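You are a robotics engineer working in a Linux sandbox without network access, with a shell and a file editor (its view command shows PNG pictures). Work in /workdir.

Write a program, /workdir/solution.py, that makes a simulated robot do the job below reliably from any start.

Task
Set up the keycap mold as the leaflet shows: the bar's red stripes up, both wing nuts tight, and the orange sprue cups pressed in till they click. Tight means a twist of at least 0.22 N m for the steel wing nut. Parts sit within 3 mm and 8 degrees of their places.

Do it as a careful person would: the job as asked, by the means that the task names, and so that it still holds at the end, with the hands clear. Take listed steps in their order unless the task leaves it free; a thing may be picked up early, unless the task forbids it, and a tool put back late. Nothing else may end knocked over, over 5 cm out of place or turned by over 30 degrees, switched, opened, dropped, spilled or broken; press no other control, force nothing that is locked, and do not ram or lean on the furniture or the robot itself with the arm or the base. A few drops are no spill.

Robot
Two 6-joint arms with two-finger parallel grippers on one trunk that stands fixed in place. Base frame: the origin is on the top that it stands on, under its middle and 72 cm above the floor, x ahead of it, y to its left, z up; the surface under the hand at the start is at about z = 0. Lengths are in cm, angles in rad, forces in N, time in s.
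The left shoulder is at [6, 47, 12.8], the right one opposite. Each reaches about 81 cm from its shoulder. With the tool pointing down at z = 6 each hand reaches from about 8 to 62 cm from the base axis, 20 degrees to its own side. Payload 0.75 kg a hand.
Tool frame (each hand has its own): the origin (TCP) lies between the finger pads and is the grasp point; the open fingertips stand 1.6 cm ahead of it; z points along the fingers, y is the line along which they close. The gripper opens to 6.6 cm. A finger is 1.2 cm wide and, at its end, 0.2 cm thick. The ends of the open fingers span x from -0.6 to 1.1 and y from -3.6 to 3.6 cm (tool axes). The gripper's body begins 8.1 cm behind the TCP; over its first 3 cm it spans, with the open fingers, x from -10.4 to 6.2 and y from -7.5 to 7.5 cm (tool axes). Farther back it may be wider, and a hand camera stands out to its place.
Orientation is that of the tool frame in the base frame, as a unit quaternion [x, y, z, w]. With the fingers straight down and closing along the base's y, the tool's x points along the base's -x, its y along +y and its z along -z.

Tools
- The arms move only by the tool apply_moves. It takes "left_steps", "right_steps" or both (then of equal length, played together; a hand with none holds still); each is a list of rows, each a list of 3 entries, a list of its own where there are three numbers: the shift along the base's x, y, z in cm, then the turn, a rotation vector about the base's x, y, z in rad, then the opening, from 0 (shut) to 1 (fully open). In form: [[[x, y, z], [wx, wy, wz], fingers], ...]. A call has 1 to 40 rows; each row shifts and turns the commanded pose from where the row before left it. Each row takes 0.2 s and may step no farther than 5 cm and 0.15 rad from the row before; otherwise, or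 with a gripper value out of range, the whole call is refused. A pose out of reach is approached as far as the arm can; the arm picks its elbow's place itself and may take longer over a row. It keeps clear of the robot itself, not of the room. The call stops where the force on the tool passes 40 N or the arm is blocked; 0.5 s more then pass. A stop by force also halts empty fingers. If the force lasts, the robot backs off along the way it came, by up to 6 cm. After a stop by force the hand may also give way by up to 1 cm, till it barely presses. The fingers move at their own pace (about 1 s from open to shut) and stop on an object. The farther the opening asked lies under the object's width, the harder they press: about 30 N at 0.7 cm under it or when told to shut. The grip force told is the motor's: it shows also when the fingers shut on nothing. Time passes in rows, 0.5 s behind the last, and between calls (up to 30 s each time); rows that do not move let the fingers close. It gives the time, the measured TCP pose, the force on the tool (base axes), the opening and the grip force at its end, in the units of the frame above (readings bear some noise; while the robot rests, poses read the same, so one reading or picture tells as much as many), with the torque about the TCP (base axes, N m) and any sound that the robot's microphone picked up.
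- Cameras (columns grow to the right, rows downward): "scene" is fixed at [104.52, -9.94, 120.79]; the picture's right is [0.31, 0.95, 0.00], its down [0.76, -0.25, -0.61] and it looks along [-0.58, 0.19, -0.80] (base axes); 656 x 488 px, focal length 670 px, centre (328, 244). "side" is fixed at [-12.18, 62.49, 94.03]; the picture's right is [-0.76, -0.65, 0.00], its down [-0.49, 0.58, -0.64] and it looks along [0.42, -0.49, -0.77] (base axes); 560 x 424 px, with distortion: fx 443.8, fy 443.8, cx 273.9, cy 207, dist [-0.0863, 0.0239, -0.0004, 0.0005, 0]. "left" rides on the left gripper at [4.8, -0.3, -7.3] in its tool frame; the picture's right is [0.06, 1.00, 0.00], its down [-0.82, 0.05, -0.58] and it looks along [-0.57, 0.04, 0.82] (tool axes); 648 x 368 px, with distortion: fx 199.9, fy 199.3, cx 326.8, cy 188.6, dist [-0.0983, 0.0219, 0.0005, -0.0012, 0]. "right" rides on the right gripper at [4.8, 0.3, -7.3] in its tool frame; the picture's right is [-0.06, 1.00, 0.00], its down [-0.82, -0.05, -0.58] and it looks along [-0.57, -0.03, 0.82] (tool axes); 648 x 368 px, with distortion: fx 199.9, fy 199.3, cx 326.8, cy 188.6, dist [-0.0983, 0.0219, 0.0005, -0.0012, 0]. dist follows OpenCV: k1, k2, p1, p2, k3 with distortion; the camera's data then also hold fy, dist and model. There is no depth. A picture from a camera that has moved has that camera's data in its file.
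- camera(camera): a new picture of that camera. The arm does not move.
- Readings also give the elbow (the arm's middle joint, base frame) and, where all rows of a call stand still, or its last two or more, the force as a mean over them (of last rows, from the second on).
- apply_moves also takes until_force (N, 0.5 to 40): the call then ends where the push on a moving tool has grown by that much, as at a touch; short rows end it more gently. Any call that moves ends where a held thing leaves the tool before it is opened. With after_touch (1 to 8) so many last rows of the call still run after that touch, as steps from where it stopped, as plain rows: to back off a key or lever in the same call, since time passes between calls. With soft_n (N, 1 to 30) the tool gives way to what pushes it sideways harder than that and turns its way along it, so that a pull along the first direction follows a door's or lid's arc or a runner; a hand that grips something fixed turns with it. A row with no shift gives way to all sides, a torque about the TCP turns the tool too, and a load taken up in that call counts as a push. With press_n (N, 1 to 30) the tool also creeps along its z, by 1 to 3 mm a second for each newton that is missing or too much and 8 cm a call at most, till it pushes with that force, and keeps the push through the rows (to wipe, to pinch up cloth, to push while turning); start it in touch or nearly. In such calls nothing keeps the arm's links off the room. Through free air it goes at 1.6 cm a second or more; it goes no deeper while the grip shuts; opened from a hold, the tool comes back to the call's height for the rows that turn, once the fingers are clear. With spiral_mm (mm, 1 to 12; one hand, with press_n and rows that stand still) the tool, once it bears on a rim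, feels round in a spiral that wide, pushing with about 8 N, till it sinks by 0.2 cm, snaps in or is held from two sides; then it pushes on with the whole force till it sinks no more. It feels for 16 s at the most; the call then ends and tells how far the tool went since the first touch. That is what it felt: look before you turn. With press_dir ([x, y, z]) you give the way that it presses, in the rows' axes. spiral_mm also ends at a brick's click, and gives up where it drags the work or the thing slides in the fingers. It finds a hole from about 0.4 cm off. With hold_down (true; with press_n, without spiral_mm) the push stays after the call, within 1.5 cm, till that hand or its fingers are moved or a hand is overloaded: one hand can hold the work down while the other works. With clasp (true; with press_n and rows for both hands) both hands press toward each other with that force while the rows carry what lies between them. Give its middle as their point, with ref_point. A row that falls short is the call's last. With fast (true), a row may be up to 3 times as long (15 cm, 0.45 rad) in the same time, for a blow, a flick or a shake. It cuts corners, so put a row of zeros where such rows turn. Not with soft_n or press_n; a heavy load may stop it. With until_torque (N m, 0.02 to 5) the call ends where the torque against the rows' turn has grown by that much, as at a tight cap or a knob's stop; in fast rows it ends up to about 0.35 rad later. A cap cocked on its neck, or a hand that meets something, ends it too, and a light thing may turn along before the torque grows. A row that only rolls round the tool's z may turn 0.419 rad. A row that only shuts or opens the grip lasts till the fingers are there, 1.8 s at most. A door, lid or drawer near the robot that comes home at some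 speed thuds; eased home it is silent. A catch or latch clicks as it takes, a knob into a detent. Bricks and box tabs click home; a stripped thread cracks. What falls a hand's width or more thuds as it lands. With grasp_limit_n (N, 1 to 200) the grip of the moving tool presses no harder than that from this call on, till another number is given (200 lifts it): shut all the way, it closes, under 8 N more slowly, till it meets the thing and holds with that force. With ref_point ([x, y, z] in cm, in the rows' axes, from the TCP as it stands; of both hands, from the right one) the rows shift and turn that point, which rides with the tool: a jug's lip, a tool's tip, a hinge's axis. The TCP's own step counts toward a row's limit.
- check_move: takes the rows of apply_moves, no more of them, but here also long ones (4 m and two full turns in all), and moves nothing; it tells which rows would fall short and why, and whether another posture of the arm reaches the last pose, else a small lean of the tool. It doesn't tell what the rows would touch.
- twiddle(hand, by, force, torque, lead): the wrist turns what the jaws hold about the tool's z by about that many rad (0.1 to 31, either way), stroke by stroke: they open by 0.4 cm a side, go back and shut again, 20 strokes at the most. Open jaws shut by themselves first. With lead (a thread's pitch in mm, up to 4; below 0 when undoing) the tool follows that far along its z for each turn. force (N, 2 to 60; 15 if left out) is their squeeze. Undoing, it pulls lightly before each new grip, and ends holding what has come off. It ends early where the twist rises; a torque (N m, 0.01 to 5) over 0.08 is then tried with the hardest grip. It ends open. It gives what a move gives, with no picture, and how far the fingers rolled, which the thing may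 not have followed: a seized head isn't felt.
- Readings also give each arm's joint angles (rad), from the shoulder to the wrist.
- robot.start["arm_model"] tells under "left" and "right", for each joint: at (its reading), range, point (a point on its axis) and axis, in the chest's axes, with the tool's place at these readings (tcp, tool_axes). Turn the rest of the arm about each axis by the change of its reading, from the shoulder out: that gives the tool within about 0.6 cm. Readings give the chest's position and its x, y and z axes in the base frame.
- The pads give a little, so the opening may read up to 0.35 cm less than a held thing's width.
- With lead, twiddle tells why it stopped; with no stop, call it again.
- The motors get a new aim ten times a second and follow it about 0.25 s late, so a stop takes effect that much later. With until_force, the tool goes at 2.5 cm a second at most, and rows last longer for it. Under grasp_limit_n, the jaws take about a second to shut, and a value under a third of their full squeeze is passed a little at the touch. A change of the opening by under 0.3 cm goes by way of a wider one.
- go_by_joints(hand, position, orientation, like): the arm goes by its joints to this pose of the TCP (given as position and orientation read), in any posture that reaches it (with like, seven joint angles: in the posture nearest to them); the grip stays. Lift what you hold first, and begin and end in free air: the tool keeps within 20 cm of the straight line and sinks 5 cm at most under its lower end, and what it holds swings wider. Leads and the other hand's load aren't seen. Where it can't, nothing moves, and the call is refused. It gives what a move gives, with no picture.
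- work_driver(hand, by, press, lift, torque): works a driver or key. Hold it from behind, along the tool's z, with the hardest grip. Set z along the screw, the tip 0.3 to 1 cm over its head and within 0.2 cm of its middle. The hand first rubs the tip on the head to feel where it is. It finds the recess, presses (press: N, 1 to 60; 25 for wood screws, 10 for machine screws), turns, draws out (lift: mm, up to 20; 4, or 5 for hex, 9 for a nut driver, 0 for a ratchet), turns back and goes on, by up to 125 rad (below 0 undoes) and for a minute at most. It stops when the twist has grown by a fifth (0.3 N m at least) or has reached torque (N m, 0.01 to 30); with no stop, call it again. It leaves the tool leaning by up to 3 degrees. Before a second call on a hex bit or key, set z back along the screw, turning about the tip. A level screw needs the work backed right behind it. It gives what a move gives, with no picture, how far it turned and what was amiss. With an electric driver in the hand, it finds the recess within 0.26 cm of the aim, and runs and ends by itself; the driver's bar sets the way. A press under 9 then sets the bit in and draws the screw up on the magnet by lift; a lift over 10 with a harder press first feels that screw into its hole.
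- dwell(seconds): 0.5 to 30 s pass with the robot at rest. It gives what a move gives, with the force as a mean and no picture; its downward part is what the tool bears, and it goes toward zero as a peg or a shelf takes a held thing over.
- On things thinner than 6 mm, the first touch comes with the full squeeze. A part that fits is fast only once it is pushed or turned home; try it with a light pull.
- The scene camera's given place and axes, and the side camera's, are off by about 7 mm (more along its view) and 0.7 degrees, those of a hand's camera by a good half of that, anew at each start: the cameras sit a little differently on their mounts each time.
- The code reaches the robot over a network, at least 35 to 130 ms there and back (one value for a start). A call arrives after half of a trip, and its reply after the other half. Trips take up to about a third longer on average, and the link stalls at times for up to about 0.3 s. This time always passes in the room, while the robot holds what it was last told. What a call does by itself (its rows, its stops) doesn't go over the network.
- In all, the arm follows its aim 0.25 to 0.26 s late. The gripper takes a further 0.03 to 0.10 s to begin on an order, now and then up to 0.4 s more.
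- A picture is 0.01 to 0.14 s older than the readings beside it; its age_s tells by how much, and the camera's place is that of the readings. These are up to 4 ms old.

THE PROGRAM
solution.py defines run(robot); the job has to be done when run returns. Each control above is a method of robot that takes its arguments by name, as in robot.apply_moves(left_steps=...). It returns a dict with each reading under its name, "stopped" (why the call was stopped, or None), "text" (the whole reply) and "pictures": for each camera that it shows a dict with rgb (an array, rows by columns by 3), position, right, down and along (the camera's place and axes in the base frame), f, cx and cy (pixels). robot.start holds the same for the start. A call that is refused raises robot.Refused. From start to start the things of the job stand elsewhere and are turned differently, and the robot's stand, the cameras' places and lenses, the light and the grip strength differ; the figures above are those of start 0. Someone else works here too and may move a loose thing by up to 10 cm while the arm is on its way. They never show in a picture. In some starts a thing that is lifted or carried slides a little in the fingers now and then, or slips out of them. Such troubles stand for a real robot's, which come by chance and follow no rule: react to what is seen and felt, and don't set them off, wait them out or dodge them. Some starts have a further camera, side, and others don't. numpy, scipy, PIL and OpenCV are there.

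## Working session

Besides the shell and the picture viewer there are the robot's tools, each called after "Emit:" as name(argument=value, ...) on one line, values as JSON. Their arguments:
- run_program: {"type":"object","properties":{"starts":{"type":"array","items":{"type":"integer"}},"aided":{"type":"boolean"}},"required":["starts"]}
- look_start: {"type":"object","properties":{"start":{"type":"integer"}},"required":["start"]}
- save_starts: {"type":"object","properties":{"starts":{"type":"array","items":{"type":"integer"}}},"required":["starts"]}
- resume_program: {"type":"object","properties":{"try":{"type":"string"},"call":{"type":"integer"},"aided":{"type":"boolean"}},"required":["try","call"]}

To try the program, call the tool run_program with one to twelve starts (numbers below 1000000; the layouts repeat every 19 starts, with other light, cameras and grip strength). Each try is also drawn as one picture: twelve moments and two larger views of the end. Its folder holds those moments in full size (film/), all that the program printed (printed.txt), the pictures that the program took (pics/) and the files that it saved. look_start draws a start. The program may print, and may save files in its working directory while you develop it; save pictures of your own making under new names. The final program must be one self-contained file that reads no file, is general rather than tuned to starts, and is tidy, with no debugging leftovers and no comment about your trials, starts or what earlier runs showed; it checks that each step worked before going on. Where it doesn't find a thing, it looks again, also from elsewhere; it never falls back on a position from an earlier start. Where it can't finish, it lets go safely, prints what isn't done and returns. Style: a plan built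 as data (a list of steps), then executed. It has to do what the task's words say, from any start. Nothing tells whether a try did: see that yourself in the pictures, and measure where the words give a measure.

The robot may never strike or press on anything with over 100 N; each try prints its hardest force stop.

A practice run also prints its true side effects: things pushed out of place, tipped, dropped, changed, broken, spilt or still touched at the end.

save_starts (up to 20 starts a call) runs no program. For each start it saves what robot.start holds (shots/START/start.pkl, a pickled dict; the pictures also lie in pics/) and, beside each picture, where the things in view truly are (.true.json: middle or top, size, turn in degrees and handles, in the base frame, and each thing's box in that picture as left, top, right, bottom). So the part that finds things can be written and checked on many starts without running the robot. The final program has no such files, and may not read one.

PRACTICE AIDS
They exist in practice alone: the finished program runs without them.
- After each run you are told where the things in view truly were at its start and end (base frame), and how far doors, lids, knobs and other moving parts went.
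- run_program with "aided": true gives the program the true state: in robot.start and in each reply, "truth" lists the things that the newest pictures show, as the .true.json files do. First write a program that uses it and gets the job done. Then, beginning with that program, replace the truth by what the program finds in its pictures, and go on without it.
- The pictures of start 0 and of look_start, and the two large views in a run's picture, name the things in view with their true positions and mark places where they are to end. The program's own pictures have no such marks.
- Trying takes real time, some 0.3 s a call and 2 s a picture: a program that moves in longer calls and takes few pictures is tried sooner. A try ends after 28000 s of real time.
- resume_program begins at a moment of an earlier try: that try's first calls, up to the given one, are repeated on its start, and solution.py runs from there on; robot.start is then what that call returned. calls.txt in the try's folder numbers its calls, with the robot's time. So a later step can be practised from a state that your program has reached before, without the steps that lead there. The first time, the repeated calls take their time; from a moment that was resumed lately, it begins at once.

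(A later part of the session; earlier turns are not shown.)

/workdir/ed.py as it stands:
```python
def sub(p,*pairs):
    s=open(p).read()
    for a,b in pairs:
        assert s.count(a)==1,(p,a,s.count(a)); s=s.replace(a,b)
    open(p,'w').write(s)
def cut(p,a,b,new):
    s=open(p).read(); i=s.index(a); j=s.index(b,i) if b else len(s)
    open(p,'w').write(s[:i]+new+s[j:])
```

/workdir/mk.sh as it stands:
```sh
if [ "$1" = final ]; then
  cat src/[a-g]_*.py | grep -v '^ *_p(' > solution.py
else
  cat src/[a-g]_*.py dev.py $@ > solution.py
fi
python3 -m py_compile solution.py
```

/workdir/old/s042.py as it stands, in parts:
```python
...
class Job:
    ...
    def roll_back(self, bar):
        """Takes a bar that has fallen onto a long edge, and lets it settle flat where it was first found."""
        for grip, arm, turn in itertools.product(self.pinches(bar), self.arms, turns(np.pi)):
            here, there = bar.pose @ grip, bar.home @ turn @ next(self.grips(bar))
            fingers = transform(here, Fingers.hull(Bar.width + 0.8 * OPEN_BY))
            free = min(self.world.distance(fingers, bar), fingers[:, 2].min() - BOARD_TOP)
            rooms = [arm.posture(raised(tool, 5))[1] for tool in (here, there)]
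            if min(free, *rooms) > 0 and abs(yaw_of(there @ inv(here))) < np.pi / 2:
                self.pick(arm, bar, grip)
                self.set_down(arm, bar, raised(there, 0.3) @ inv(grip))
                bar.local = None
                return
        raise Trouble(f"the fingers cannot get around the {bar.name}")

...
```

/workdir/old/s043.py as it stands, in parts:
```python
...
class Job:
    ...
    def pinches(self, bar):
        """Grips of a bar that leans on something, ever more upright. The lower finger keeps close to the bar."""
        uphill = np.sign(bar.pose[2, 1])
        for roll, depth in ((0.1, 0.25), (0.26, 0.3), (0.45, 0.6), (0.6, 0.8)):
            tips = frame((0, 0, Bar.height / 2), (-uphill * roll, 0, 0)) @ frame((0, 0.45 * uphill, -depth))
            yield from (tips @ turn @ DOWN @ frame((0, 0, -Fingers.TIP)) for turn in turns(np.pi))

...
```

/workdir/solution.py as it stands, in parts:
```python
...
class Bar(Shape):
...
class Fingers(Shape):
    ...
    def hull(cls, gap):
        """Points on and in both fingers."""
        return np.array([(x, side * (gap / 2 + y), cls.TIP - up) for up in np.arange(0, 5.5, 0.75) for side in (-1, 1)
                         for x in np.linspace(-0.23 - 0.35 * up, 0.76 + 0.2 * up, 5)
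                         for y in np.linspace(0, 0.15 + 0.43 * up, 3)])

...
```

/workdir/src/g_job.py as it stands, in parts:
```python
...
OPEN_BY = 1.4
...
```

```bash
cd /workdir && cat src/g_job.py
```

```text
# ---------------------------------------------------------------- the job

LOOKOUTS = [(25, 12, 21), (34, 26, 17), (21, 27, 17), (36, 8, 18), (20, 5, 18), (40, 36, 20), (26, 40, 20),
            (42, 19, 18)]
IN_FINGERS = (0.25, 0.02, 0.35, 0.01, 0.08, 0.01)
ON_STUD = (0.02, 0.02, 0.03, 0.003, 0.003, 0.15)
AT_REST = (0.25, 0.25, 0.02, 0.004, 0.004, 0.08)
LET_GO = (0.1, 0.1, 0.15, 0.03, 0.03, 0.03)
OPEN_BY = 1.4
FAR_EDGE = 47.0
SWING = 1.42  # how far the hand can tip a cup between taking it and setting it down
WING_GAP = 2.0  # the fingers clear a nut's hub but not its wings
WING_LEAD, WING_TOUCH = 1.2, 0.85  # how far the wings are ahead of the fingers as these close in, and as they push
WRIST_END = 1.9
THREAD = 2 * np.pi * (STUD_TOP - Nut.entry - BAR_TOP) / PITCH  # about so far a nut turns till it meets the bar
TIGHT = 0.22  # N m
ATTEMPTS = 5


class Job:
    def __init__(self, robot):
        self.world, self.mishap, self.vain_searches = World(), False, 0
        self.arms = [Arm(robot, self.world, name) for name in ("left", "right")]
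        add = self.world.add_thing
        self.base, self.bar = add("clamp base", None), add("clamp bar", Bar())
        self.blocks = [add(f"{colour} block", Block(colour)) for colour in LENGTHS]
        self.cores = [add(f"core for the {colour} block", Core(colour)) for colour in LENGTHS]
        self.cups = [add(f"sprue cup {i + 1}", Cup()) for i in range(3)]
        self.nuts = [add(f"wing nut {i + 1}", Nut()) for i in range(2)]

    # ---- looking

    def look(self, arm):
        """Takes a picture with a hand's camera and notes which of the known things nearby it shows."""
        view = arm.look()
        view.seen = {}
        for thing in self.world.things:
            near = 45 if thing in (self.base, self.bar) else 26
            if thing.known and norm(thing.pose[:3, 3] - arm.camera.pose[:3, 3]) < near:
                shift = IN_FINGERS if thing.parent is arm else None if thing.parent else AT_REST
                view.seen[thing] = self.world.observe(view, thing, shift=shift)
                if view.seen[thing] is False and thing in self.nuts and thing.parent is self.base:
                    view.seen[thing] = find_wings(view, thing)
        return view

    def lookouts(self, arm):
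        """Where a hand looks from; after each search in vain, somewhere else."""
        shift = 4 * np.sin(self.vain_searches * np.array([2, 1, 0]))
        return [frame((x, y * arm.side, z)) @ DOWN for x, y, z in LOOKOUTS + shift]

    def calibrate(self, arm):
        """Finds the camera's place from the fingers, and the arm's errors from the base."""
        fingers = False
        for lookout in self.lookouts(arm):
            self.travel(arm, lookout, FULL_GAP)
            view = arm.look()
            fingers = self.world.observe(view, arm, 0.75) or fingers
            still_there = self.base.known and self.world.observe(view, self.base, 0.7, AT_REST)
            if (still_there or find_base(view, self.base)) and fingers:
                return
        self.vain_searches += 1
        raise Trouble(f"the {arm.name} hand's camera does not find the clamp base")

    def survey(self):
        """Looks from one place after another till every part is found. After a mishap, cups may have toppled."""
        for index, arm in itertools.product(range(len(LOOKOUTS)), self.arms):
            if all(part.known for part in self.world.things):
                return
            self.travel(arm, self.lookouts(arm)[index], FULL_GAP)
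            view = self.look(arm)
            for part in self.world.things:
                if not part.known:
                    find_part(view, part, CUP_SHAPES if part in self.cups and self.mishap else [part.shape])
        missing = [part.name for part in self.world.things if not part.known]
        if missing:
            self.vain_searches += 1
            raise Trouble("not found: " + ", ".join(missing))

    # ---- moving about

    def load_of(self, arm):
        return next((thing for thing in self.world.things if thing.known and thing.parent is arm), None)

    def nearest_arm(self, part):
        return min(self.arms, key=lambda arm: norm(arm.points[1] - part.pose[:3, 3]))

    def glide(self, arm, goal, gap=None):
        """Goes to a pose over whatever lies between."""
        begin, load = arm.pose, self.load_of(arm)
        track = np.linspace(tip_of(begin), tip_of(goal), 40)
        hang = max(0, tip_of(begin)[2] - load.pose[2, 3]) if load else 0
        leaning = max(tilt_of(begin @ DOWN), tilt_of(goal @ DOWN)) > 0.4
        radius = 18 if leaning else 13.5 if load is self.bar else 4.5
        tops = next(z for z in np.arange(3.25, 99, 0.25) if clearance(self.world, track, load, z).min() > radius)
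        height = tops + 1.2 + hang
        over = [raised(pose, height - tip_of(pose)[2]) for pose in (begin, goal) if tip_of(pose)[2] < height - 0.3]
        arm.move(*over, goal, gap=gap)

    def park(self, arm):
        self.glide(arm, frame((24, 35 * arm.side, 16)) @ DOWN)

    def travel(self, arm, goal, gap=None):
        """Goes to a pose after the other arm has made way."""
        other = self.arms[arm is self.arms[0]]
        track = np.linspace(arm.pose[:2, 3], goal[:2, 3], 20)
        if norm(track - other.pose[:2, 3], axis=1).min() < 23 or other.side * other.pose[1, 3] < 11:
            self.park(other)
        self.glide(arm, goal, gap)

    def home_in(self, arm, goal_now, tolerance, leeway=0.015, must_see=(), tries=5):
        """Looks and corrects till the fingertips are at a goal that is worked out anew from each picture."""
        for attempt in range(tries + 1):
            view = self.look(arm)
            for thing in must_see:
                if not view.seen.get(thing):
                    raise Trouble(f"the {thing.name} is not where it was")
            goal = goal_now()
            miss, turn = tip_of(goal) - tip_of(arm.pose), turn_of(goal @ inv(arm.pose))
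            _p('miss', miss.round(2), np.degrees(turn).round(1))
            if attempt and miss[2] < -0.7:
                raise Trouble(f"something is in the {arm.name} hand's way")
            aligned = abs(turn[2]) < leeway and norm(turn[:2]) < 0.03
            if attempt == tries or (aligned and norm(miss * (1, 1, 0.25)) < tolerance):
                return
            if norm(miss[:2]) > 0.35 or norm(turn[:2]) > 0.025:
                arm.move(goal, stride=0.5)
            else:
                arm.nudge(goal)

    # ---- picking and placing

    def grips(self, part):
        """Tool poses, in a part's frame, that hold it from above; the later ones lean more."""
        shape = part.shape
        for lean in (0,) if isinstance(shape, (Nut, Bar)) else (0, 0.14, -0.14, 0.28, -0.28):
            yield (frame((0, 0, shape.height - shape.grip_depth), (0, lean, 0)) @ DOWN
                   @ frame((0 if isinstance(shape, Nut) else -Fingers.MIDDLE, 0, -Fingers.TIP)))

    def holds(self, arm, part, grip, pose, step, lift):
        """The turns of a part about its z at which an arm can hold it in a pose, with cost and the hand's roll."""
        for turn in turns(step):
            tool = pose @ turn @ grip
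            joints, room = arm.posture(raised(tool, lift))
            free = self.world.distance(transform(tool, Fingers.hull(part.shape.width + OPEN_BY)), part)
            if room > 0 and free > 0:
                overhang = transform(tool, [(-10.4, y, -10) for y in (-7.5, 7.5)])[:, 0].max() - FAR_EDGE
                cost = 4 * max(0, 0.35 - room) + 4 * max(0, 0.7 - free) + 0.2 * max(0, overhang) + 0.15 * abs(joints[5])
                yield cost, turn, joints[5] * arm.wrist_way

    def choose(self, part, origin, target, step):
        """The best arm, grip and turns of the part at both ends for bringing it from one pose to another."""
        options = []
        for arm, grip in itertools.product(self.arms, self.grips(part)):
            ends = list(self.holds(arm, part, grip, target, step, part.shape.entry + 2))
            starts = self.holds(arm, part, grip, origin, part.shape.period, 5) if ends else []
            for first, last in itertools.product(starts, ends):
                cost = first[0] + last[0] + 4 * tilt_of(grip @ DOWN) + 0.15 * abs(first[2] - last[2])
                if not isinstance(part.shape, (Nut, Cup)):
                    cost += 0.5 * abs(yaw_of(target @ last[1] @ inv(origin @ first[1])))
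                options.append((cost, arm, grip, first[1], last[1]))
        return min(options, key=lambda option: option[0], default=None)

    def reach_for(self, arm, part, grip):
        """Brings the open fingers around a part."""
        shape, tool = part.shape, part.pose @ grip
        above = tool @ frame((shape.grip_depth + 1.7) * tool[2, :3] * (1, 0, 1))  # upward in the fingers' plane
        self.travel(arm, above, shape.width + OPEN_BY)
        if not part.parent:
            part.loosen((0.1, 0.1, 0, 0, 0, 0.03))
        if not self.look(arm).seen.get(part) or abs(yaw_of(part.pose @ grip @ inv(arm.pose))) > 0.4:
            if not part.parent:
                part.local = None
            raise Trouble(f"the {part.name} is not where it was")
        arm.move(part.pose @ grip, stride=1.0)
        self.home_in(arm, lambda: part.pose @ grip, 0.13, must_see=[part])

    def grasps(self, arm, part):
        return abs(arm.shape.gap - part.shape.width + 0.12) < 0.3

    def shut_on(self, arm, part):
        arm.set_gap(part.shape.width - 1.2)
        if not self.grasps(arm, part):
            part.local = None
            raise Trouble(f"the {part.name} is not in the fingers")

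    def pick(self, arm, part, grip):
        _p('pick', part.name, arm.name, np.degrees(tilt_of(grip @ DOWN)).round(), grip=grip)
        self.reach_for(arm, part, grip)
        self.shut_on(arm, part)
        held = inv(arm.pose) @ part.pose
        held[1, 3] = 0
        part.origin = part.pose
        part.put(arm, held, (0.06, 0.05, 0.06, 0.02, 0.03, 0.02))
        arm.heard.clear()

    def offset(self, part, seat):
        """A part's twist away from its seat on the base."""
        return log_twist(inv(self.base.pose @ seat) @ part.pose)

    def rise(self, part, seat):
        """How far a part, or the bar's higher end, is above its seat."""
        offset = self.offset(part, seat)
        return offset[2] + abs(offset[4]) * STUD_SPAN * (part is self.bar)

    def over(self, part, seat, height):
        """The tool's pose that has the held part at a height above its seat."""
        return raised(self.base.pose @ seat, height) @ inv(part.local)

    def clicked(self, arm):
        return bool({"snap", "click"} & set(arm.heard))

    def work_down(self, arm, part, seat, aim, level):
        """Lowers a part onto its seat and stirs it there till it has sunk below a level."""
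        lower = arm.move if self.offset(part, seat)[2] - aim > 1.5 else arm.nudge
        lower(self.over(part, seat, aim), stride=0.3, touching=True)
        for radius in (0.25, 0.35, None):
            part.loosen((0.05, 0.01, 0.05, 0.005, 0.03, 0.005))
            seen = self.look(arm).seen.get(part)
            _p('down', self.offset(part, seat).round(3), arm.reply[arm.name + '_contact_force'])
            if (seen and self.rise(part, seat) < level) or (part in self.cups and self.clicked(arm)):
                return True
            if radius:
                arm.stir(self.over(part, seat, self.offset(part, seat)[2] - 0.4), radius)
        return False

    def insert(self, arm, part, seat):
        """Carries a held part to its seat and works it in."""
        entry = part.shape.entry
        self.travel(arm, self.over(part, seat, entry + 1.4))
        part.loosen((0.05, 0.02, 0.05, 0.01, 0.03, 0.01))
        signs = [seen for thing, seen in self.look(arm).seen.items() if self.base in (thing, thing.parent)]
        if False in signs and True not in signs:
            raise Trouble("the mold is not where it was")
        _p('held', part=part)
        for attempt in range(3):
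            arm.move(self.over(part, seat, entry + 0.4), stride=0.5)
            self.home_in(arm, lambda: self.over(part, seat, entry + 0.4), 0.08, must_see=[part])
            if all(self.work_down(arm, part, seat, *stage) for stage in part.shape.stages):
                return
        raise Trouble(f"the {part.name} does not go in")

    def press_home(self, arm, cup, seat):
        for depth in np.arange(0.2, 3, 0.3):
            if self.clicked(arm) or arm.force[2] > 25:
                break
            arm.nudge(self.over(cup, seat, -depth), touching=True)
            _p('press', round(depth, 1), arm.reply[arm.name + '_contact_force'], self.offset(cup, seat))
        if not self.clicked(arm):
            raise Trouble(f"the {cup.name} does not click")

    def let_go(self, arm, width):
        arm.set_gap(width + OPEN_BY)
        arm.move(raised(arm.pose, 3), stride=1.0)

    def release(self, arm, part, seat):
        """Lets go of a part and checks that it stays in its seat."""
        part.put(self.base, seat, LET_GO)
        self.let_go(arm, part.shape.width)
        seen, offset = self.look(arm).seen.get(part), self.offset(part, seat)
        _p('left', offset.round(3), self.rise(part, seat).round(2))
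        if not seen:
            part.local = None
        if not seen or norm(offset[:2]) > 0.3 or offset[2] > 0.25 or norm(offset[3:5]) > 0.1:
            raise Trouble(f"the {part.name} does not sit right")

    def set_down(self, arm, part, pose):
        self.travel(arm, raised(pose, 1.2) @ inv(part.local))
        self.look(arm)
        arm.move(raised(pose, -0.1) @ inv(part.local), stride=0.4, touching=True)
        part.put(None, frame(np.append(part.pose[:2, 3] - pose[:2, 3], 0)) @ pose, AT_REST)
        self.let_go(arm, part.shape.width)
        self.look(arm)

    def relays(self, part, spots):
        """Ways of bringing a part to a spot from which an arm can bring it to its seat."""
        for spot in spots:
            there = self.choose(part, part.pose, spot, np.pi / 2)
            on = there and self.choose(part, spot @ there[4], self.base.pose @ part.seat, part.shape.symmetry)
            if on:
                yield (there[0] + on[0], *there[1:4], spot @ there[4])

    def room(self, arm, cup, *tools):
        """How much room joints, fingers and palm have in some poses at a cup; below zero they have none."""
        rooms = [0.5]
        for tool in tools:
            rooms.append(0.2 * self.world.distance(transform(tool, Fingers.PALM), cup) - 0.25)
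            rooms.append(self.world.distance(transform(tool, Fingers.hull(Cup.width + OPEN_BY)), cup))
            if min(rooms) > 0:
                rooms += [arm.posture(raised(tool, lift))[1] for lift in (0, 8)]
        return min(rooms)

    def tippings(self, cup, spots):
        """Ways of tipping a toppled cup back onto a spot, or else of laying it there so that the hand can lean."""
        tipped, straight = cup.shape.tipped, next(self.grips(cup))
        back = min(cup.shape.tilt, SWING)
        leaning = tipped(0.42 * back) @ straight  # the palm leaves less room on this side than on the other
        sites = [spot @ turn for spot in spots for turn in turns(np.pi / 4)]
        for grip, angle in [(leaning, back)] + [(turn @ straight, 0) for turn in turns(np.pi)]:
            swing = raised(tipped(-angle), 0.2 * (0 < angle < cup.shape.tilt))
            for arm in self.arms:
                starts = [(self.room(arm, cup, cup.pose @ turn @ grip), turn) for turn in turns(cup.shape.period)]
                here, turn = max(starts, key=lambda start: start[0])
                for site in sites if here > 0 else ():
                    there = self.room(arm, cup, site @ swing @ grip, site @ leaning)
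                    if there > 0:
                        yield -angle - here - there, arm, grip, turn, site @ swing

    def pass_on(self, part, ways, places):
        """Sets a part down on a bare one of some places in the base's frame, in the cheapest of some ways."""
        arm = self.nearest_arm(part)
        spots = [self.base.pose @ frame((x, y, 0)) for x, y in places]
        for lookout in sorted(self.lookouts(arm), key=lambda pose: norm((pose - np.mean(spots, 0))[:2, 3]))[:3]:
            self.travel(arm, lookout, FULL_GAP)
            top = TopView(self.look(arm), BOARD_TOP)
            options = list(ways(part, [spot for spot in spots if top.bare(spot[:2, 3], 2.5) > 0.97
                                       and clearance(self.world, [spot[:2, 3]], part)[0] > 3]))
            if options:
                _, arm, grip, turn, spot = min(options, key=lambda option: option[0])
                _p('spot', len(options), round(_, 2), spot[:2, 3], arm.posture(part.pose @ turn @ grip), arm.posture(spot @ grip))
                part.put(None, part.pose @ turn, AT_REST)
                self.pick(arm, part, grip)
                return self.set_down(arm, part, spot)
        raise Trouble(f"no arm can bring the {part.name} to its place")

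    def tip_back(self, cup):
        """Looks closely at a cup that seems toppled, and tips it back as far as the hand can."""
        arm, side = self.nearest_arm(cup), np.sign((inv(self.base.pose) @ cup.pose)[0, 3])
        self.travel(arm, frame(cup.pose[:3, 3] + (0, 0, 12)) @ DOWN, FULL_GAP)
        find_part(self.look(arm), cup, CUP_SHAPES)
        if cup.known and isinstance(cup.shape, ToppledCup):
            self.pass_on(cup, self.tippings, itertools.product(side * np.array((20, 25, 30)), (-8, -3, 2, 7)))
            cup.local = None

    def pinches(self, bar):
        """Grips of a bar that leans on something, ever more upright. The lower finger keeps close to the bar."""
        uphill = np.sign(bar.pose[2, 1])
        for roll, depth in ((0.1, 0.25), (0.26, 0.3), (0.45, 0.85), (0.55, 1.0)):
            tips = frame((0, 0, Bar.height / 2), (-uphill * roll, 0, 0)) @ frame((0, 0.4 * uphill, -depth))
            yield from (tips @ turn @ DOWN @ frame((0, 0, -Fingers.TIP)) for turn in turns(np.pi))

    def roll_back(self, bar):
        """Takes a bar that has fallen onto a long edge, and lets it settle flat where it was first found."""
        for grip, arm, turn in itertools.product(self.pinches(bar), self.arms, turns(np.pi)):
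            here, there = bar.pose @ grip, bar.home @ turn @ next(self.grips(bar))
            fingers = transform(here, Fingers.hull(Bar.width + 0.3))  # they may brush against the base
            free = min(self.world.distance(fingers, bar), fingers[:, 2].min() - BOARD_TOP)
            rooms = [arm.posture(raised(tool, 5))[1] for tool in (here, there)]
            if min(free, *rooms) > 0 and abs(yaw_of(there @ inv(here))) < np.pi / 2:
                self.pick(arm, bar, grip)
                self.set_down(arm, bar, raised(there, 0.3) @ inv(grip))
                bar.local = None
                return
        raise Trouble(f"the fingers cannot get around the {bar.name}")

    def mount(self, part):
        """Brings a part into its seat; if need be, it is first stood up or set down within reach."""
        seat = part.seat
        for _ in range(6):
            self.survey()
            if isinstance(part.shape, ToppledCup):
                self.tip_back(part)
            elif part is self.bar and tilt_of(part.pose) > 0.25:
                self.roll_back(part)
            elif choice := self.choose(part, part.pose, self.base.pose @ seat, part.shape.symmetry):
                break
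            else:
                self.pass_on(part, self.relays, itertools.product((0, -4, 4), (8.5, -8.5)))
        else:
            raise Trouble(f"no arm can bring the {part.name} to its place")
        _, arm, grip, a, b = choice
        seat = seat @ b
        part.put(None, part.pose @ a, AT_REST)
        self.pick(arm, part, grip)
        self.insert(arm, part, seat)
        if part in self.cups:
            self.press_home(arm, part, seat)
        self.release(arm, part, seat)
        if part in self.nuts:
            part.put(self.base, level(seat[:2, 3], seat[2, 3], yaw_of(part.local)), ON_STUD)
            part.first_yaw, part.turned, part.idle_twists = yaw_of(part.local), 0.0, []

    # ---- turning the nuts

    def take_hold(self, nut):
        """Puts the open fingers around a nut on its stud, behind its wings, with the wrist wound back."""
        grip = frame(turn=(0, 0, WING_LEAD)) @ next(self.grips(nut))
        options = [(cost - 0.15 * abs(roll) + abs(roll + 1.6), arm, turn) for arm in self.arms
                   for cost, turn, roll in self.holds(arm, nut, grip, nut.pose, np.pi, 3)]
        if not options:
            raise Trouble(f"no arm can turn the {nut.name}")
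        _, arm, turn = min(options, key=lambda option: option[0])
        nut.put(self.base, nut.local @ turn, ON_STUD)
        self.reach_for(arm, nut, grip)
        arm.set_gap(WING_GAP)
        return arm, grip

    def turn(self, arm, nut, motion, by, **options):
        """Rolls the hand clockwise; the sides of the fingers push the nut's wings ahead of them."""
        play = wrap(yaw_of(inv(nut.pose) @ arm.pose) - np.pi / 2, np.pi) + np.pi / 2 - WING_TOUCH
        touch = arm.wrist + max(0, play)
        motion(by, **options)
        by = max(0, arm.wrist - touch)
        nut.put(self.base, nut.local @ frame((0, 0, -PITCH * by / (2 * np.pi)), (0, 0, -by)), ON_STUD)
        nut.turned += by + wrap(nut.first_yaw - yaw_of(nut.local) - nut.turned - by, np.pi)

    def wind_back(self, arm, nut, grip):
        arm.set_gap(Nut.width + OPEN_BY)
        by = np.pi * (arm.wrist > WRIST_END - 1)
        nut.put(self.base, nut.local @ frame(turn=(0, 0, by)), ON_STUD)
        arm.roll(WING_TOUCH - WING_LEAD - by)
        self.home_in(arm, lambda: nut.pose @ grip, 0.15, 0.12, must_see=[nut])
        arm.set_gap(WING_GAP)

    def spin(self, arm, nut):
        """A quick stroke; true once the nut has nearly reached the bar."""
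        stroke = min(THREAD - 2.5 - nut.turned, WRIST_END - arm.wrist)
        self.turn(arm, nut, arm.roll, max(stroke, 0.2), until_torque=TIGHT)
        nut.idle_twists.append(arm.twist)
        _p('stroke', round(nut.turned / 2 / np.pi, 2), round(arm.wrist, 2), arm.twist, arm.force, bool(arm.reply['stopped']), nut.local[2, 3].round(2), _truth('nut'))
        return THREAD - nut.turned < (2 * np.pi if arm.reply["stopped"] else np.pi)

    def wring(self, arm, nut):
        """A stroke in small steps; true once the twist, less the wrist's friction, stays at twice the one asked."""
        twists = [0.0]
        for _ in range(100):
            step = 0.06 if twists[-1] < TIGHT else 0.04 if twists[-1] < 2 * TIGHT else 0.005
            self.turn(arm, nut, arm.wring, step, until_torque=6 * TIGHT)
            twists.append(arm.twist - np.median(nut.idle_twists))
            _p('fine', round(nut.turned / 2 / np.pi, 2), arm.twist, arm.force, (tip_of(arm.pose) - nut.pose[:3, 3]).round(2), arm.shape.gap, _truth('nut'))
            if min(twists[-3:]) > 2 * TIGHT:
                return True
            if arm.reply["stopped"] or arm.wrist > WRIST_END or norm(tip_of(arm.pose)[:2] - nut.pose[:2, 3]) > 0.5:
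                break
        return False

    def screw(self, nut, stroke):
        """Turns a nut stroke by stroke till one tells that it is done, and checks that the nut has come down."""
        arm, grip = self.take_hold(nut)
        for _ in range(16):
            if stroke(arm, nut):
                break
            self.wind_back(arm, nut, grip)
        else:
            raise Trouble(f"the {nut.name} does not get home")
        self.let_go(arm, Nut.width)
        nut.loosen((0, 0, 0.15, 0, 0, 0))
        if not self.look(arm).seen.get(nut) or nut.local[2, 3] > BAR_TOP + 0.3:
            raise Trouble(f"the {nut.name} has not come down")
        _p('height', nut.local[2, 3].round(2))

    # ---- the plan

    def get_bearings(self):
        for arm in self.arms:
            self.calibrate(arm)
        self.survey()

    def mounts(self, parts, xs, z):
        """Steps that bring parts to their seats along the base, the longest way first."""
        for part, x in zip(parts, xs):
            part.home, part.seat = part.pose, frame((x, 0, z))
        parts = sorted(parts, key=lambda part: -norm((self.base.pose @ part.seat - part.pose)[:3, 3]))
        return [(f"put in the {part.name}", self.mount, part) for part in parts]

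    def plan(self):
        """The leaflet's steps. Both nuts are down before either is tightened, so that the bar stays level."""
        stations = [self.base.shape.stations[colour] for colour in LENGTHS]
        first, second = self.nuts
        return [*self.mounts(self.blocks, stations, PLATE),
                *self.mounts(self.cores, stations, BLOCK_TOP - Core.entry),
                *self.mounts([self.bar], [0], CORE_TOP),
                *self.mounts(self.nuts, (-STUD_SPAN, STUD_SPAN), STUD_TOP - Nut.entry),
                *[(f"run down the {nut.name}", self.screw, nut, self.spin) for nut in (first, second)],
                *[(f"tighten the {nut.name}", self.screw, nut, self.wring) for nut in (second, first, second)],
                *self.mounts(self.cups, STATIONS, BAR_TOP - Cup.entry)]

    def free_hands(self):
        """A part that is still held goes back to where it was picked up; one that has got away must be sought."""
        for arm in self.arms:
            part = self.load_of(arm)
            if part and self.grasps(arm, part):
                self.set_down(arm, part, part.origin)
            elif arm.gap < Cup.width + OPEN_BY or part:
                if part:
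                    part.local = None
                    _p('LOST', part.name, 'from', part.origin[:3, 3], 'hand', arm.pose[:3, 3], 'call', _D['n'])
                self.let_go(arm, Nut.width)

    def stand_back(self):
        self.free_hands()
        for arm in self.arms:
            self.park(arm)

    def execute(self, step):
        """Does a step. After a mishap it frees the hands, looks for the base again and starts the step over."""
        words, action, *arguments = step
        for attempt in range(ATTEMPTS):
            try:
                if attempt:
                    self.free_hands()
                    self.calibrate(min(self.arms, key=lambda arm: arm.side * arm.pose[1, 3]))
                action(*arguments)
                return True
            except (Trouble, np.linalg.LinAlgError) as trouble:
                print(f"Trying to {words}: {trouble}")
                self.mishap = True
        return False

    def work_through(self, steps):
        """Executes steps in their order till one fails; gives those that are not done."""
        return list(itertools.dropwhile(self.execute, steps))


def run(robot):
    job = Job(robot)
    undone = job.work_through([("find the parts and set up the mold", job.get_bearings)])
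    undone = undone or job.work_through(job.plan())
    undone += job.work_through([("bring the hands clear", job.stand_back)])
    print("Not done: " + "; ".join(step[0] for step in undone) if undone else "The mold is set up.")
```

```bash
cd /workdir && python3 - <<'E'
from ed import *
sub('src/g_job.py',
 ("((0.1, 0.25), (0.26, 0.3), (0.45, 0.85), (0.55, 1.0))","((0.1, 0.25), (0.26, 0.3))"),
 ("0.4 * uphill","0.45 * uphill"),
 ("Fingers.hull(Bar.width + 0.3))  # they may brush against the base","Fingers.hull(Bar.width + 0.8 * OPEN_BY))"),
 ("Grips of a bar that leans on something, ever more upright. The lower finger keeps close to the bar.","Grips of a bar that leans on something. The lower finger keeps close to the bar."))
E
sh mk.sh final; awk 'length>120' solution.py; wc solution.py; sed -n 1,480p solution.py
```

```text
 1535  8893 73924 solution.py
"""Sets up the keycap mold: blocks, cores, clamp bar, wing nuts and sprue cups.

The hand cameras fit edge models of the kit's parts. One Kalman filter holds the parts' poses,
the arms' joint errors and the cameras' mounts. Lengths are in cm, angles in rad.
"""
import itertools
import re

import cv2
import numpy as np
from numpy.linalg import inv, norm
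from scipy.spatial.transform import Rotation


class Trouble(Exception):
    """A step did not work out."""


# ---------------------------------------------------------------- geometry

def frame(shift=(0, 0, 0), turn=(0, 0, 0)):
    """A 4x4 pose from a shift and a rotation vector or matrix."""
    pose = np.eye(4)
    turn = np.array(turn, float)
    pose[:3, :3] = cv2.Rodrigues(turn)[0] if turn.ndim == 1 else Rotation.from_matrix(turn).as_matrix()
    pose[:3, 3] = shift
    return pose


def turn_of(pose):
    return Rotation.from_matrix(pose[:3, :3]).as_rotvec()


def tilt_of(pose):
    return np.arccos(np.clip(pose[2, 2], -1, 1))


def yaw_of(pose):
    return np.arctan2(pose[1, 0], pose[0, 0])


def wrap(angle, period=2 * np.pi):
    return (angle + period / 2) % period - period / 2


def raised(pose, by):
    return frame((0, 0, by)) @ pose


def turns(step):
    """Turns about z, once round."""
    return [frame(turn=(0, 0, angle)) for angle in np.arange(0, 2 * np.pi - 0.01, step)]


def transform(pose, points):
    return np.asarray(points, float) @ pose[:3, :3].T + pose[:3, 3]


def exp_twists(twists):
    """Rotation matrices and shifts of many twists (shift part first)."""
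    v, w = twists[:, :3], twists[:, 3:]
    a = np.maximum(norm(w, axis=1, keepdims=True), 1e-4)
    wv = np.cross(w, v)
    shifts = v + (1 - np.cos(a)) / a ** 2 * wv + (a - np.sin(a)) / a ** 3 * np.cross(w, wv)
    return Rotation.from_rotvec(w).as_matrix(), shifts


def exp_twist(twist):
    rotations, shifts = exp_twists(np.asarray(twist, float)[None])
    return np.block([[rotations[0], shifts.T], [0, 0, 0, 1]])


def log_twist(pose):
    p, w = pose[:3, 3], turn_of(pose)
    return np.r_[p - np.cross(w, p) / 2 + np.cross(w, np.cross(w, p)) / 12, w]


def adjoint(pose):
    turn = pose[:3, :3]
    return np.block([[turn, np.cross(pose[:3, 3], turn.T).T], [np.zeros((3, 3)), turn]])


def crossed(eye, points, middle, half):
    """Which of the lines from the eye to the points pass through a box."""
    ways = points - eye + 1e-9
    a, b = (np.subtract(middle, half) - eye) / ways, (np.add(middle, half) - eye) / ways
    return np.minimum(a, b).max(1).clip(0, None) < np.maximum(a, b).min(1).clip(None, 1)


# ---------------------------------------------------------------- the kit
# A part's frame lies under its middle, z up; the fingers close along its y; it goes into its seat by entry.
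# A stage of that way is a height above the seat to aim at, and one that the part must then be below.
# An edge is a row of point and tangent; seen by the eye, its colour lies to the tangent's left.

BOARD_TOP = 0.9
PLATE, RIM, STUD_TOP, STUD_SPAN = 1.2, 0.5, 6.8, 11.2
BLOCK_TOP, CORE_TOP, BAR_TOP = 3.4, 4.4, 5.2  # above the base's foot, as are PLATE and STUD_TOP
PITCH = 0.1
STATIONS = (-6.0, 0.0, 6.0)
LENGTHS = {"pink": 3.2, "yellow": 4.15, "teal": 5.1}
CHANNELS = {"light": (1 / 3, 1 / 3, 1 / 3), "red": (1, -1, 0), "pink": (1, -1, 0), "teal": (-1, 1, 0),
            "yellow": (0.5, 0.5, -1), "orange": (1, 0, -1)}


def segment(a, b, count, trim=0.2):
    a, b = np.array(a, float), np.array(b, float)
    length = norm(b - a)
    trim = min(trim, length / 3)
    along = np.linspace(trim, length - trim, count)[:, None]
    return np.c_[a + along * (b - a) / length, np.tile((b - a) / length, (count, 1))]


def rectangle(middle, half_x, half_y, counts, trim=0.2):
    corners = np.array([(-1, -1, 0), (1, -1, 0), (1, 1, 0), (-1, 1, 0)]) * (half_x, half_y, 0) + middle
    return np.vstack([segment(corners[i], corners[(i + 1) % 4], counts[i % 2], trim) for i in range(4)])


def arc(middle, radius, count, start=0.0, span=2 * np.pi):
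    a = start + (np.arange(count) + 0.5) * span / count
    return np.c_[radius * np.c_[np.cos(a), np.sin(a), 0 * a] + middle, -np.sin(a), np.cos(a), 0 * a]


def reverse(edges):
    return edges * (1, 1, 1, -1, -1, -1)


def box_silhouette(middle, half, eye):
    """The edges between the faces of a box that the eye sees and those that it doesn't."""
    half = np.array(half)
    faces = [(n, n @ (eye - middle) > abs(n) @ half) for n in np.vstack([np.eye(3), -np.eye(3)])]
    edges = []
    for (a, sees_a), (b, sees_b) in itertools.product(faces, faces):
        if sees_a and not sees_b and a @ b == 0:
            centre, reach = middle + (a + b) * half, np.cross(a, b) * half
            edges.append(segment(centre - reach, centre + reach, 2 + int(5 * norm(reach)), 0.3))
    return np.vstack(edges or [np.zeros((0, 6))])


def cone_silhouette(low, high, eye):
    """The outline of a cut cone around the z axis; low and high are its ends' (radius, z)."""
    toward = np.arctan2(eye[1], eye[0])
    radius = low[0] + (high[0] - low[0]) * (eye[2] - low[1]) / (high[1] - low[1])
    seen = np.arccos(np.clip(radius / max(norm(eye[:2]), 1e-6), -1, 1))
    near, far = (toward - seen, 2 * seen), (toward + seen, 2 * (np.pi - seen))
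    top, bottom = ((0, 0, high[1]), high[0]), ((0, 0, low[1]), low[0])
    edges = [arc(*top, 24, *far) if eye[2] > high[1] else reverse(arc(*top, 14, *near)),
             reverse(arc(*bottom, 20, *far)) if eye[2] < low[1] else arc(*bottom, 1 + int(10 * seen), *near)]
    if 1 < seen < 2:
        for side, ends in ((1, (low, high)), (-1, (high, low))):
            x, y = np.cos(toward + side * seen), np.sin(toward + side * seen)
            edges.append(segment(*[(r * x, r * y, z) for r, z in ends], 4))
    return np.vstack(edges)


class Shape:
    seen, found = 0.6, 0.8  # the share of its edges that must show where it is expected, and where it is sought
    period = np.pi  # it looks the same when turned so far
    symmetry = np.pi  # it fits its seat when turned so far


class Base(Shape):
    """The clamp base. A coloured tag beside each of its pockets tells which block goes there."""
    TAGS = 2.8

    def __init__(self, colours):
        self.stations = dict(zip(colours, STATIONS))
        self.solids = [((0, 0, PLATE / 2), (13, 3.6, PLATE / 2))]
        self.solids += [((x, 0, STUD_TOP / 2), (0.35, 0.35, STUD_TOP / 2)) for x in (-STUD_SPAN, STUD_SPAN)]
        self.solids += [((x, 0, PLATE + RIM / 2), (LENGTHS[colour] / 2 + 0.38, 1.98, RIM / 2))
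                        for colour, x in self.stations.items()]

    def outline(self, eye):
        for colour, x in self.stations.items():
            yield colour, rectangle((x, self.TAGS, PLATE), 1.2, 0.4, (8, 4))
            yield "light", rectangle((x, 0, PLATE + RIM), LENGTHS[colour] / 2 + 0.375, 1.975, (10, 8), 0.45)
            yield "light", reverse(rectangle((x, 0, PLATE + RIM), LENGTHS[colour] / 2 + 0.07, 1.67, (10, 8)))


class Block(Shape):
    height, width, grip_depth, entry = 2.2, 3.2, 1.3, RIM
    stages = [(-0.1, 0.2)]

    def __init__(self, colour):
        self.colour, self.length = colour, LENGTHS[colour]
        self.solids = [((0, 0, 1.1), (self.length / 2, 1.6, 1.1))]
        if self.length == self.width:
            self.period = np.pi / 2

    def outline(self, eye):
        yield self.colour, box_silhouette(*self.solids[0], eye)


class Core(Shape):
    height, width, grip_depth, entry, colour, found = 1.6, 3.2, 0.8, 0.6, "white", 0.9
    stages = [(0.0, 0.3)]

    def __init__(self, station):
        self.length = LENGTHS[station]
        half = (self.height - self.entry) / 2
        self.solids = [((0, 0, self.entry + half), (self.length / 2, 1.6, half))]
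        if self.length == self.width:
            self.period = np.pi / 2

    def outline(self, eye):
        yield "light", box_silhouette(*self.solids[0], eye)
        top = rectangle((0, 0, self.height), self.length / 2, 1.6, (8, 8))
        sight = eye - top[:, :3]
        yield "light", top[np.cross(sight, top[:, 3:])[:, 2] > 0.02 * (sight ** 2).sum(1)]  # above a side in full view
        yield "light", reverse(arc((0, 0, self.height), 0.2, 12))


class Bar(Shape):
    height, width, length, grip_depth, entry, colour = 0.8, 3.0, 25.2, 0.68, STUD_TOP - CORE_TOP, "red"
    stages = [(entry - 0.6, entry - 0.3), (-0.2, 0.13)]
    solids = [((0, 0, 0.4), (12.6, 1.5, 0.4))]

    def outline(self, eye):
        yield "light", rectangle((0, 0, 0.8), 12.6, 1.5, (30, 6))
        for side in (-1, 1):
            yield "red", rectangle((0, side * 1.125, 0.8), 9.5, 0.175, (24, 2))
            yield "light", reverse(arc((side * STUD_SPAN, 0, 0.8), 0.35, 12))
        for x in STATIONS:
            yield "light", reverse(arc((x, 0, 0.8), 0.525, 20))


class Nut(Shape):
    height, width, length, grip_depth, entry, colour = 1.9, 3.6, 1.6, 1.35, 1.0, "steel"
    seen, found, symmetry = 0.45, 0.64, np.pi / 4
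    stages = [(0.4, 0.7), (0.05, 0.4)]
    solids = [((0, 0, 0.5), (0.75, 0.75, 0.5))] + [((0, y, 1.2), (0.15, 0.5, 0.7)) for y in (-1.3, 1.3)]
    WING = [(0.6, 1.0), (1.24, 1.9), (1.8, 1.9), (1.8, 1.0), (0.8, 0.2)]

    def outline(self, eye):
        yield "light", reverse(arc((0, 0, self.entry), 0.31, 16))
        if norm(eye[:2]) > 2:
            yield "any", arc((0, 0, 0), 0.8, 16, np.arctan2(eye[1], eye[0]) - 1.2, 2.4)
        for side in (-1, 1):
            yield "any", arc((0, 0, self.entry), 0.8, 9, side * np.pi / 2 + 0.6, np.pi - 1.2)
            for x in (-0.15, 0.15):
                corners = [(x, side * y, z) for y, z in self.WING[:5 if x * eye[0] > 0.3 else 3]]
                for a, b in zip(corners, corners[1:]):
                    yield "any", segment(a, b, 1 + int(4 * norm(np.subtract(a, b))), 0.15)


class Cup(Shape):
    height, width, length, grip_depth, entry, colour = 2.2, 2.3, 2.3, 1.05, 0.7, "orange"
    period = symmetry = np.pi / 4
    stages = [(0.1, 0.4)]
    solids = [((0, 0, 1.45), (1.1, 1.1, 0.75)), ((0, 0, 0.35), (0.5, 0.5, 0.35))]

    def outline(self, eye):
        yield "orange", cone_silhouette((1.05, self.entry), (1.15, self.height), eye)
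        yield "light", reverse(arc((0, 0, self.height), 0.97, 20))


class ToppledCup(Cup):
    """A cup that leans on its stem, lies on its side or stands on its rim. Its frame stays level."""
    grip_depth, colour, found = 1.4, "pale orange", 0.87
    solids = [((0, 0, 1.1), (1.1, 1.1, 1.1))]

    def __init__(self, tilt, period=2 * np.pi):
        self.tilt, self.lie, self.period = tilt, self.tipped(tilt), period

    @staticmethod
    def tipped(angle):
        """A turn about the cup's middle, toward its x."""
        return frame((0, 0, Cup.height / 2), (0, angle, 0)) @ frame((0, 0, -Cup.height / 2))

    def outline(self, eye):
        eye = transform(inv(self.lie), eye)
        (_, bowl), opening = super().outline(eye)
        stem = cone_silhouette((0.5, 0), (0.5, self.entry), eye)[::2]
        parts = [("orange", edges[~crossed(eye, 2 * edges[:, :3] - eye, *other)])
                 for edges, other in zip((stem, bowl), Cup.solids)]
        if eye[2] - self.height > 0.3 * norm(eye):
            parts.append(opening)
        if -eye[2] > 0.5 * norm(eye):
            parts.append(("light", arc((0, 0, 0), 0.17, 12)))
        for name, edges in parts:
            yield name, np.c_[transform(self.lie, edges[:, :3]), edges[:, 3:] @ self.lie[:3, :3].T]


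CUP_SHAPES = [Cup(), ToppledCup(0.86), ToppledCup(1.38), ToppledCup(np.pi, Cup.period)]


class Fingers(Shape):
    """The two fingers in the tool's frame."""
    TIP, MIDDLE = 1.6, 0.26
    PALM = np.mgrid[-10.4:6.2:12j, -7.5:7.5:11j, -11:-7.5:3j].reshape(3, -1).T  # points in the gripper's body
    solids = []
    gap = 6.6

    def corners(self, outer, inner):
        """The silhouette of the finger at +y, so far up its outer and its inner ridge."""
        y = self.gap / 2 + 0.01
        ridge, front, back = np.array([(0.76, y + 0.15, self.TIP), (0.76, y, self.TIP), (-0.23, y, self.TIP)])
        return np.array([ridge + outer * np.array((0.204, 0.43, -1)), ridge, front, back,
                         back + inner * np.array((-0.347, 0.093, -1))])

    @classmethod
    def hull(cls, gap):
        """Points on and in both fingers."""
        return np.array([(x, side * (gap / 2 + y), cls.TIP - up) for up in np.arange(0, 5.5, 0.75) for side in (-1, 1)
                         for x in np.linspace(-0.23 - 0.35 * up, 0.76 + 0.2 * up, 5)
                         for y in np.linspace(0, 0.15 + 0.43 * up, 3)])

    def outline(self, eye):
        c = self.corners(3, 4)
        edges = reverse(np.vstack([segment(c[0], c[1], 14), segment(c[2], c[3], 8), segment(c[3], c[4], 14)]))
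        yield "light", edges
        yield "light", edges * (1, -1, 1, -1, 1, -1)


# ---------------------------------------------------------------- pictures

class Picture:
    DIRECTIONS = 12

    def __init__(self, data):
        self.given_pose = frame(data["position"], np.array([data["right"], data["down"], data["along"]]).T)
        self.focal = np.array([data["f"], data.get("fy", data["f"])])
        self.centre = np.array([data["cx"], data["cy"]]) - 0.5
        self.dist = np.array(data.get("dist", np.zeros(5)), float)
        rgb = np.asarray(data["rgb"], np.float32)
        self.size = np.array(rgb.shape[1::-1])
        self.rgb = self.balanced(rgb)
        self._channels, self._distances = {}, {}

    @staticmethod
    def balanced(rgb):
        """Evens out a hand camera's colour cast, which shows on the dark fingers, and its brightness."""
        some = cv2.blur(rgb, (5, 5))[::4, ::4].reshape(-1, 3)
        cast = some[np.argsort(some.sum(1))[:len(some) // 4]].mean(0) * (0.97, 1, 1.06) + 0.1
        gain = cast.mean() / cast
        some = some * gain
        greys = some[(np.ptp(some, axis=1) < 0.2 * some.max(1)) & (some.min(1) > 60) & (some.max(1) < 220)]
        return rgb * np.float32(gain * 120 / (np.median(greys) if len(greys) > 100 else 120))

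    def project(self, points):
        z = np.maximum(points[..., 2], 0.3)
        x, y = points[..., 0] / z, points[..., 1] / z
        r = x * x + y * y
        k1, k2, p1, p2, k3 = self.dist
        gain = 1 + r * (k1 + r * (k2 + r * k3))
        bent = np.stack([x * gain + 2 * p1 * x * y + p2 * (r + 2 * x * x),
                         y * gain + 2 * p2 * x * y + p1 * (r + 2 * y * y)], -1)
        return bent * self.focal + self.centre

    def inside(self, pixels, margin=4):
        return ((pixels >= margin) & (pixels <= self.size - 1 - margin)).all(-1)

    def pixels_and_normals(self, pose, edges):
        pixels = self.project(transform(pose, edges[:, :3]))
        along = self.project(transform(pose, edges[:, :3] + 0.01 * edges[:, 3:])) - pixels
        along /= norm(along, axis=1, keepdims=True) + 1e-12
        return pixels, along[:, ::-1] * (1, -1)

    def channel(self, name):
        name = "light" if name == "any" else name
        if name not in self._channels:
            self._channels[name] = cv2.GaussianBlur(self.rgb @ np.float32(CHANNELS[name]), (0, 0), 0.6)
        return self._channels[name]

    def light_at(self, points):
        pixels = self.project(points)[None].astype(np.float32)
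        return cv2.remap(self.channel("light"), pixels, None, cv2.INTER_LINEAR)[0]

    def distances(self, name):
        """For each direction, how far every pixel is from an edge that rises in that direction."""
        if name not in self._distances:
            smooth = cv2.GaussianBlur(self.channel(name), (0, 0), 0.7)
            gx, gy = cv2.Sobel(smooth, cv2.CV_32F, 1, 0), cv2.Sobel(smooth, cv2.CV_32F, 0, 1)
            edge = cv2.Canny(gx.astype(np.int16), gy.astype(np.int16), 25, 42, L2gradient=True) > 0
            rise, maps = np.arctan2(gy[edge], gx[edge]), []
            for k in range(self.DIRECTIONS):
                match = np.cos(rise - 2 * np.pi * k / self.DIRECTIONS)
                free = np.ones(edge.shape, np.uint8)
                free[edge] = (abs(match) if name == "any" else match) < 0.88
                maps.append(cv2.distanceTransform(free, cv2.DIST_L2, 3))
            self._distances[name] = np.minimum(maps, 99).astype(np.float16)
        return self._distances[name]

    def nearest_edges(self, names, pixels, normals, reach):
        """How far along each normal the best edge lies, and whether there is one."""
        steps = np.arange(-reach - 1, reach + 1.01, 0.5)
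        profile = np.zeros((len(pixels), len(steps)))
        for name, aside in itertools.product(sorted(set(names)), (-1, 0, 1)):
            k = names == name
            at = (pixels[k] + aside * normals[k, ::-1] * (1, -1))[:, None] + steps[:, None] * normals[k, None]
            profile[k] += cv2.remap(self.channel(name), at.astype(np.float32), None, cv2.INTER_CUBIC,
                                    borderMode=cv2.BORDER_REPLICATE) / 3
        rise = profile[:, 2:] - profile[:, :-2]
        rise[names == "any"] = abs(rise[names == "any"])
        before, here, after, steps = rise[:, :-2], rise[:, 1:-1], rise[:, 2:], steps[2:-2]
        score = np.where((here >= before) & (here >= after) & (here > 4.5), here, 0)
        best = np.arange(len(pixels)), (score * np.exp(-0.5 * (steps / reach) ** 2)).argmax(1)
        bend = np.minimum(before[best] - 2 * here[best] + after[best], -1e-6)
        return steps[best[1]] + np.clip(0.25 * (before[best] - after[best]) / bend, -0.5, 0.5), score[best] > 0


class Fit:
    """The pose of an edge model in a picture, from a guess and that guess's covariance."""

    def __init__(self, picture, guess, covariance, edges_at):
        self.picture, self.guess, self.covariance, self.edges_at = picture, guess, covariance, edges_at
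        self.pose, self.information = guess, np.zeros((6, 6))
        self.support = self.surprise = 0.0
        names, edges = edges_at(guess)
        self.count = len(edges)
        if self.count >= 16:
            self._search(names, edges)
            self._refine(*edges_at(self.pose))

    def good(self, support=0.6):
        return bool(self.count >= 16 and self.support >= support and self.surprise < 7)

    def _flow(self, edges):
        """How the edges' pixels move with a twist of the model."""
        points = edges[:, :3]
        moves = [np.tile(e, (len(points), 1)) for e in np.eye(3)] + [np.cross(e, points) for e in np.eye(3)]
        pixels = self.picture.project(transform(self.pose, points + 1e-5 * np.array([0 * points] + moves)))
        return (pixels[1:] - pixels[0]) * 1e5

    def _search(self, names, edges):
        """Chamfer matching over poses drawn from the guess's spread, narrowed round by round."""
        picture, random = self.picture, np.random.default_rng(0)
        some = random.permutation(len(edges))[:150]
        names, edges = names[some], edges[some]
        root = np.linalg.cholesky(self.covariance)
        flow = root.T @ self._flow(edges).reshape(6, -1)
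        spread, axes = np.linalg.eigh(flow @ flow.T / len(edges) + 1e-9 * np.eye(6))
        spread = np.sqrt(spread)
        if spread[-1] < 1:
            return
        normals = picture.pixels_and_normals(self.pose, edges)[1]
        way = np.round(np.arctan2(normals[:, 1], normals[:, 0]) / (2 * np.pi) * picture.DIRECTIONS).astype(int)
        rounds = [r for r in ((14, 7), (10, 5), (7, 3), (5, 2), (4, 1.2), (3, 0.7), (3, 0)) if r[1] < 1.5 * spread[-1]]
        draws = 1.2 * random.normal(size=(3000 if spread[-1] > 5 else 800, 6))
        draws[0] = 0
        for cap, step in rounds:
            rotations, shifts = exp_twists(draws @ root.T)
            points = transform(self.guess, edges[:, :3] @ rotations.transpose(0, 2, 1) + shifts[:, None])
            at = np.clip(picture.project(points) + 0.5, 0, picture.size - 1).astype(int)
            cost = 0.003 * (draws ** 2).sum(1)
            for name in sorted(set(names)):
                k = names == name
                gaps = picture.distances(name)[way[k], at[:, k, 1], at[:, k, 0]].astype(float)
                cost += np.minimum(gaps, cap).sum(1) / cap / len(edges)
            best = draws[np.argsort(cost)[:30]]
            jitter = random.normal(size=(600, 6)) * np.minimum(0.5, 0.6 * step / spread)
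            draws = np.vstack([best, np.repeat(best, 20, axis=0) + jitter @ axes.T])
        self.pose = self.guess @ exp_twist(root @ draws[0])

    def _refine(self, names, edges):
        """Robust Gauss-Newton steps; each colour may also bloom by a fraction of a pixel."""
        self.count = len(edges)
        if self.count < 16:
            return
        blooms = (names[:, None] == np.unique(names)).astype(float)
        bloom = np.zeros(blooms.shape[1])
        prior = np.eye(6 + len(bloom)) / 0.25 ** 2
        prior[:6, :6] = inv(self.covariance)
        for reach in (4, 3, 2, 2, 2):
            pixels, normals = self.picture.pixels_and_normals(self.pose, edges)
            offsets, found = self.picture.nearest_edges(names, pixels, normals, reach)
            offsets -= blooms @ (bloom + 0.2)
            slope = np.c_[(self._flow(edges) * normals).sum(2).T, blooms]
            state, step = np.r_[log_twist(inv(self.guess) @ self.pose), bloom], np.zeros(len(prior))
            for _ in range(3):
                weight = found / (1 + ((offsets - slope @ step) / (0.25 * reach)) ** 2) / 0.6 ** 2
                total = (slope.T * weight) @ slope + prior
                step = np.linalg.solve(total, slope.T @ (weight * offsets) - prior @ state)
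            self.pose, bloom = self.pose @ exp_twist(step[:6]), bloom + step[6:]
        self.information = inv(inv(total)[:6, :6]) - prior[:6, :6]
        self.support = np.mean(found & (abs(offsets - slope @ step) < 0.9))
        self.surprise = np.sqrt(state[:6] @ prior[:6, :6] @ state[:6])


# ---------------------------------------------------------------- what the robot believes
```

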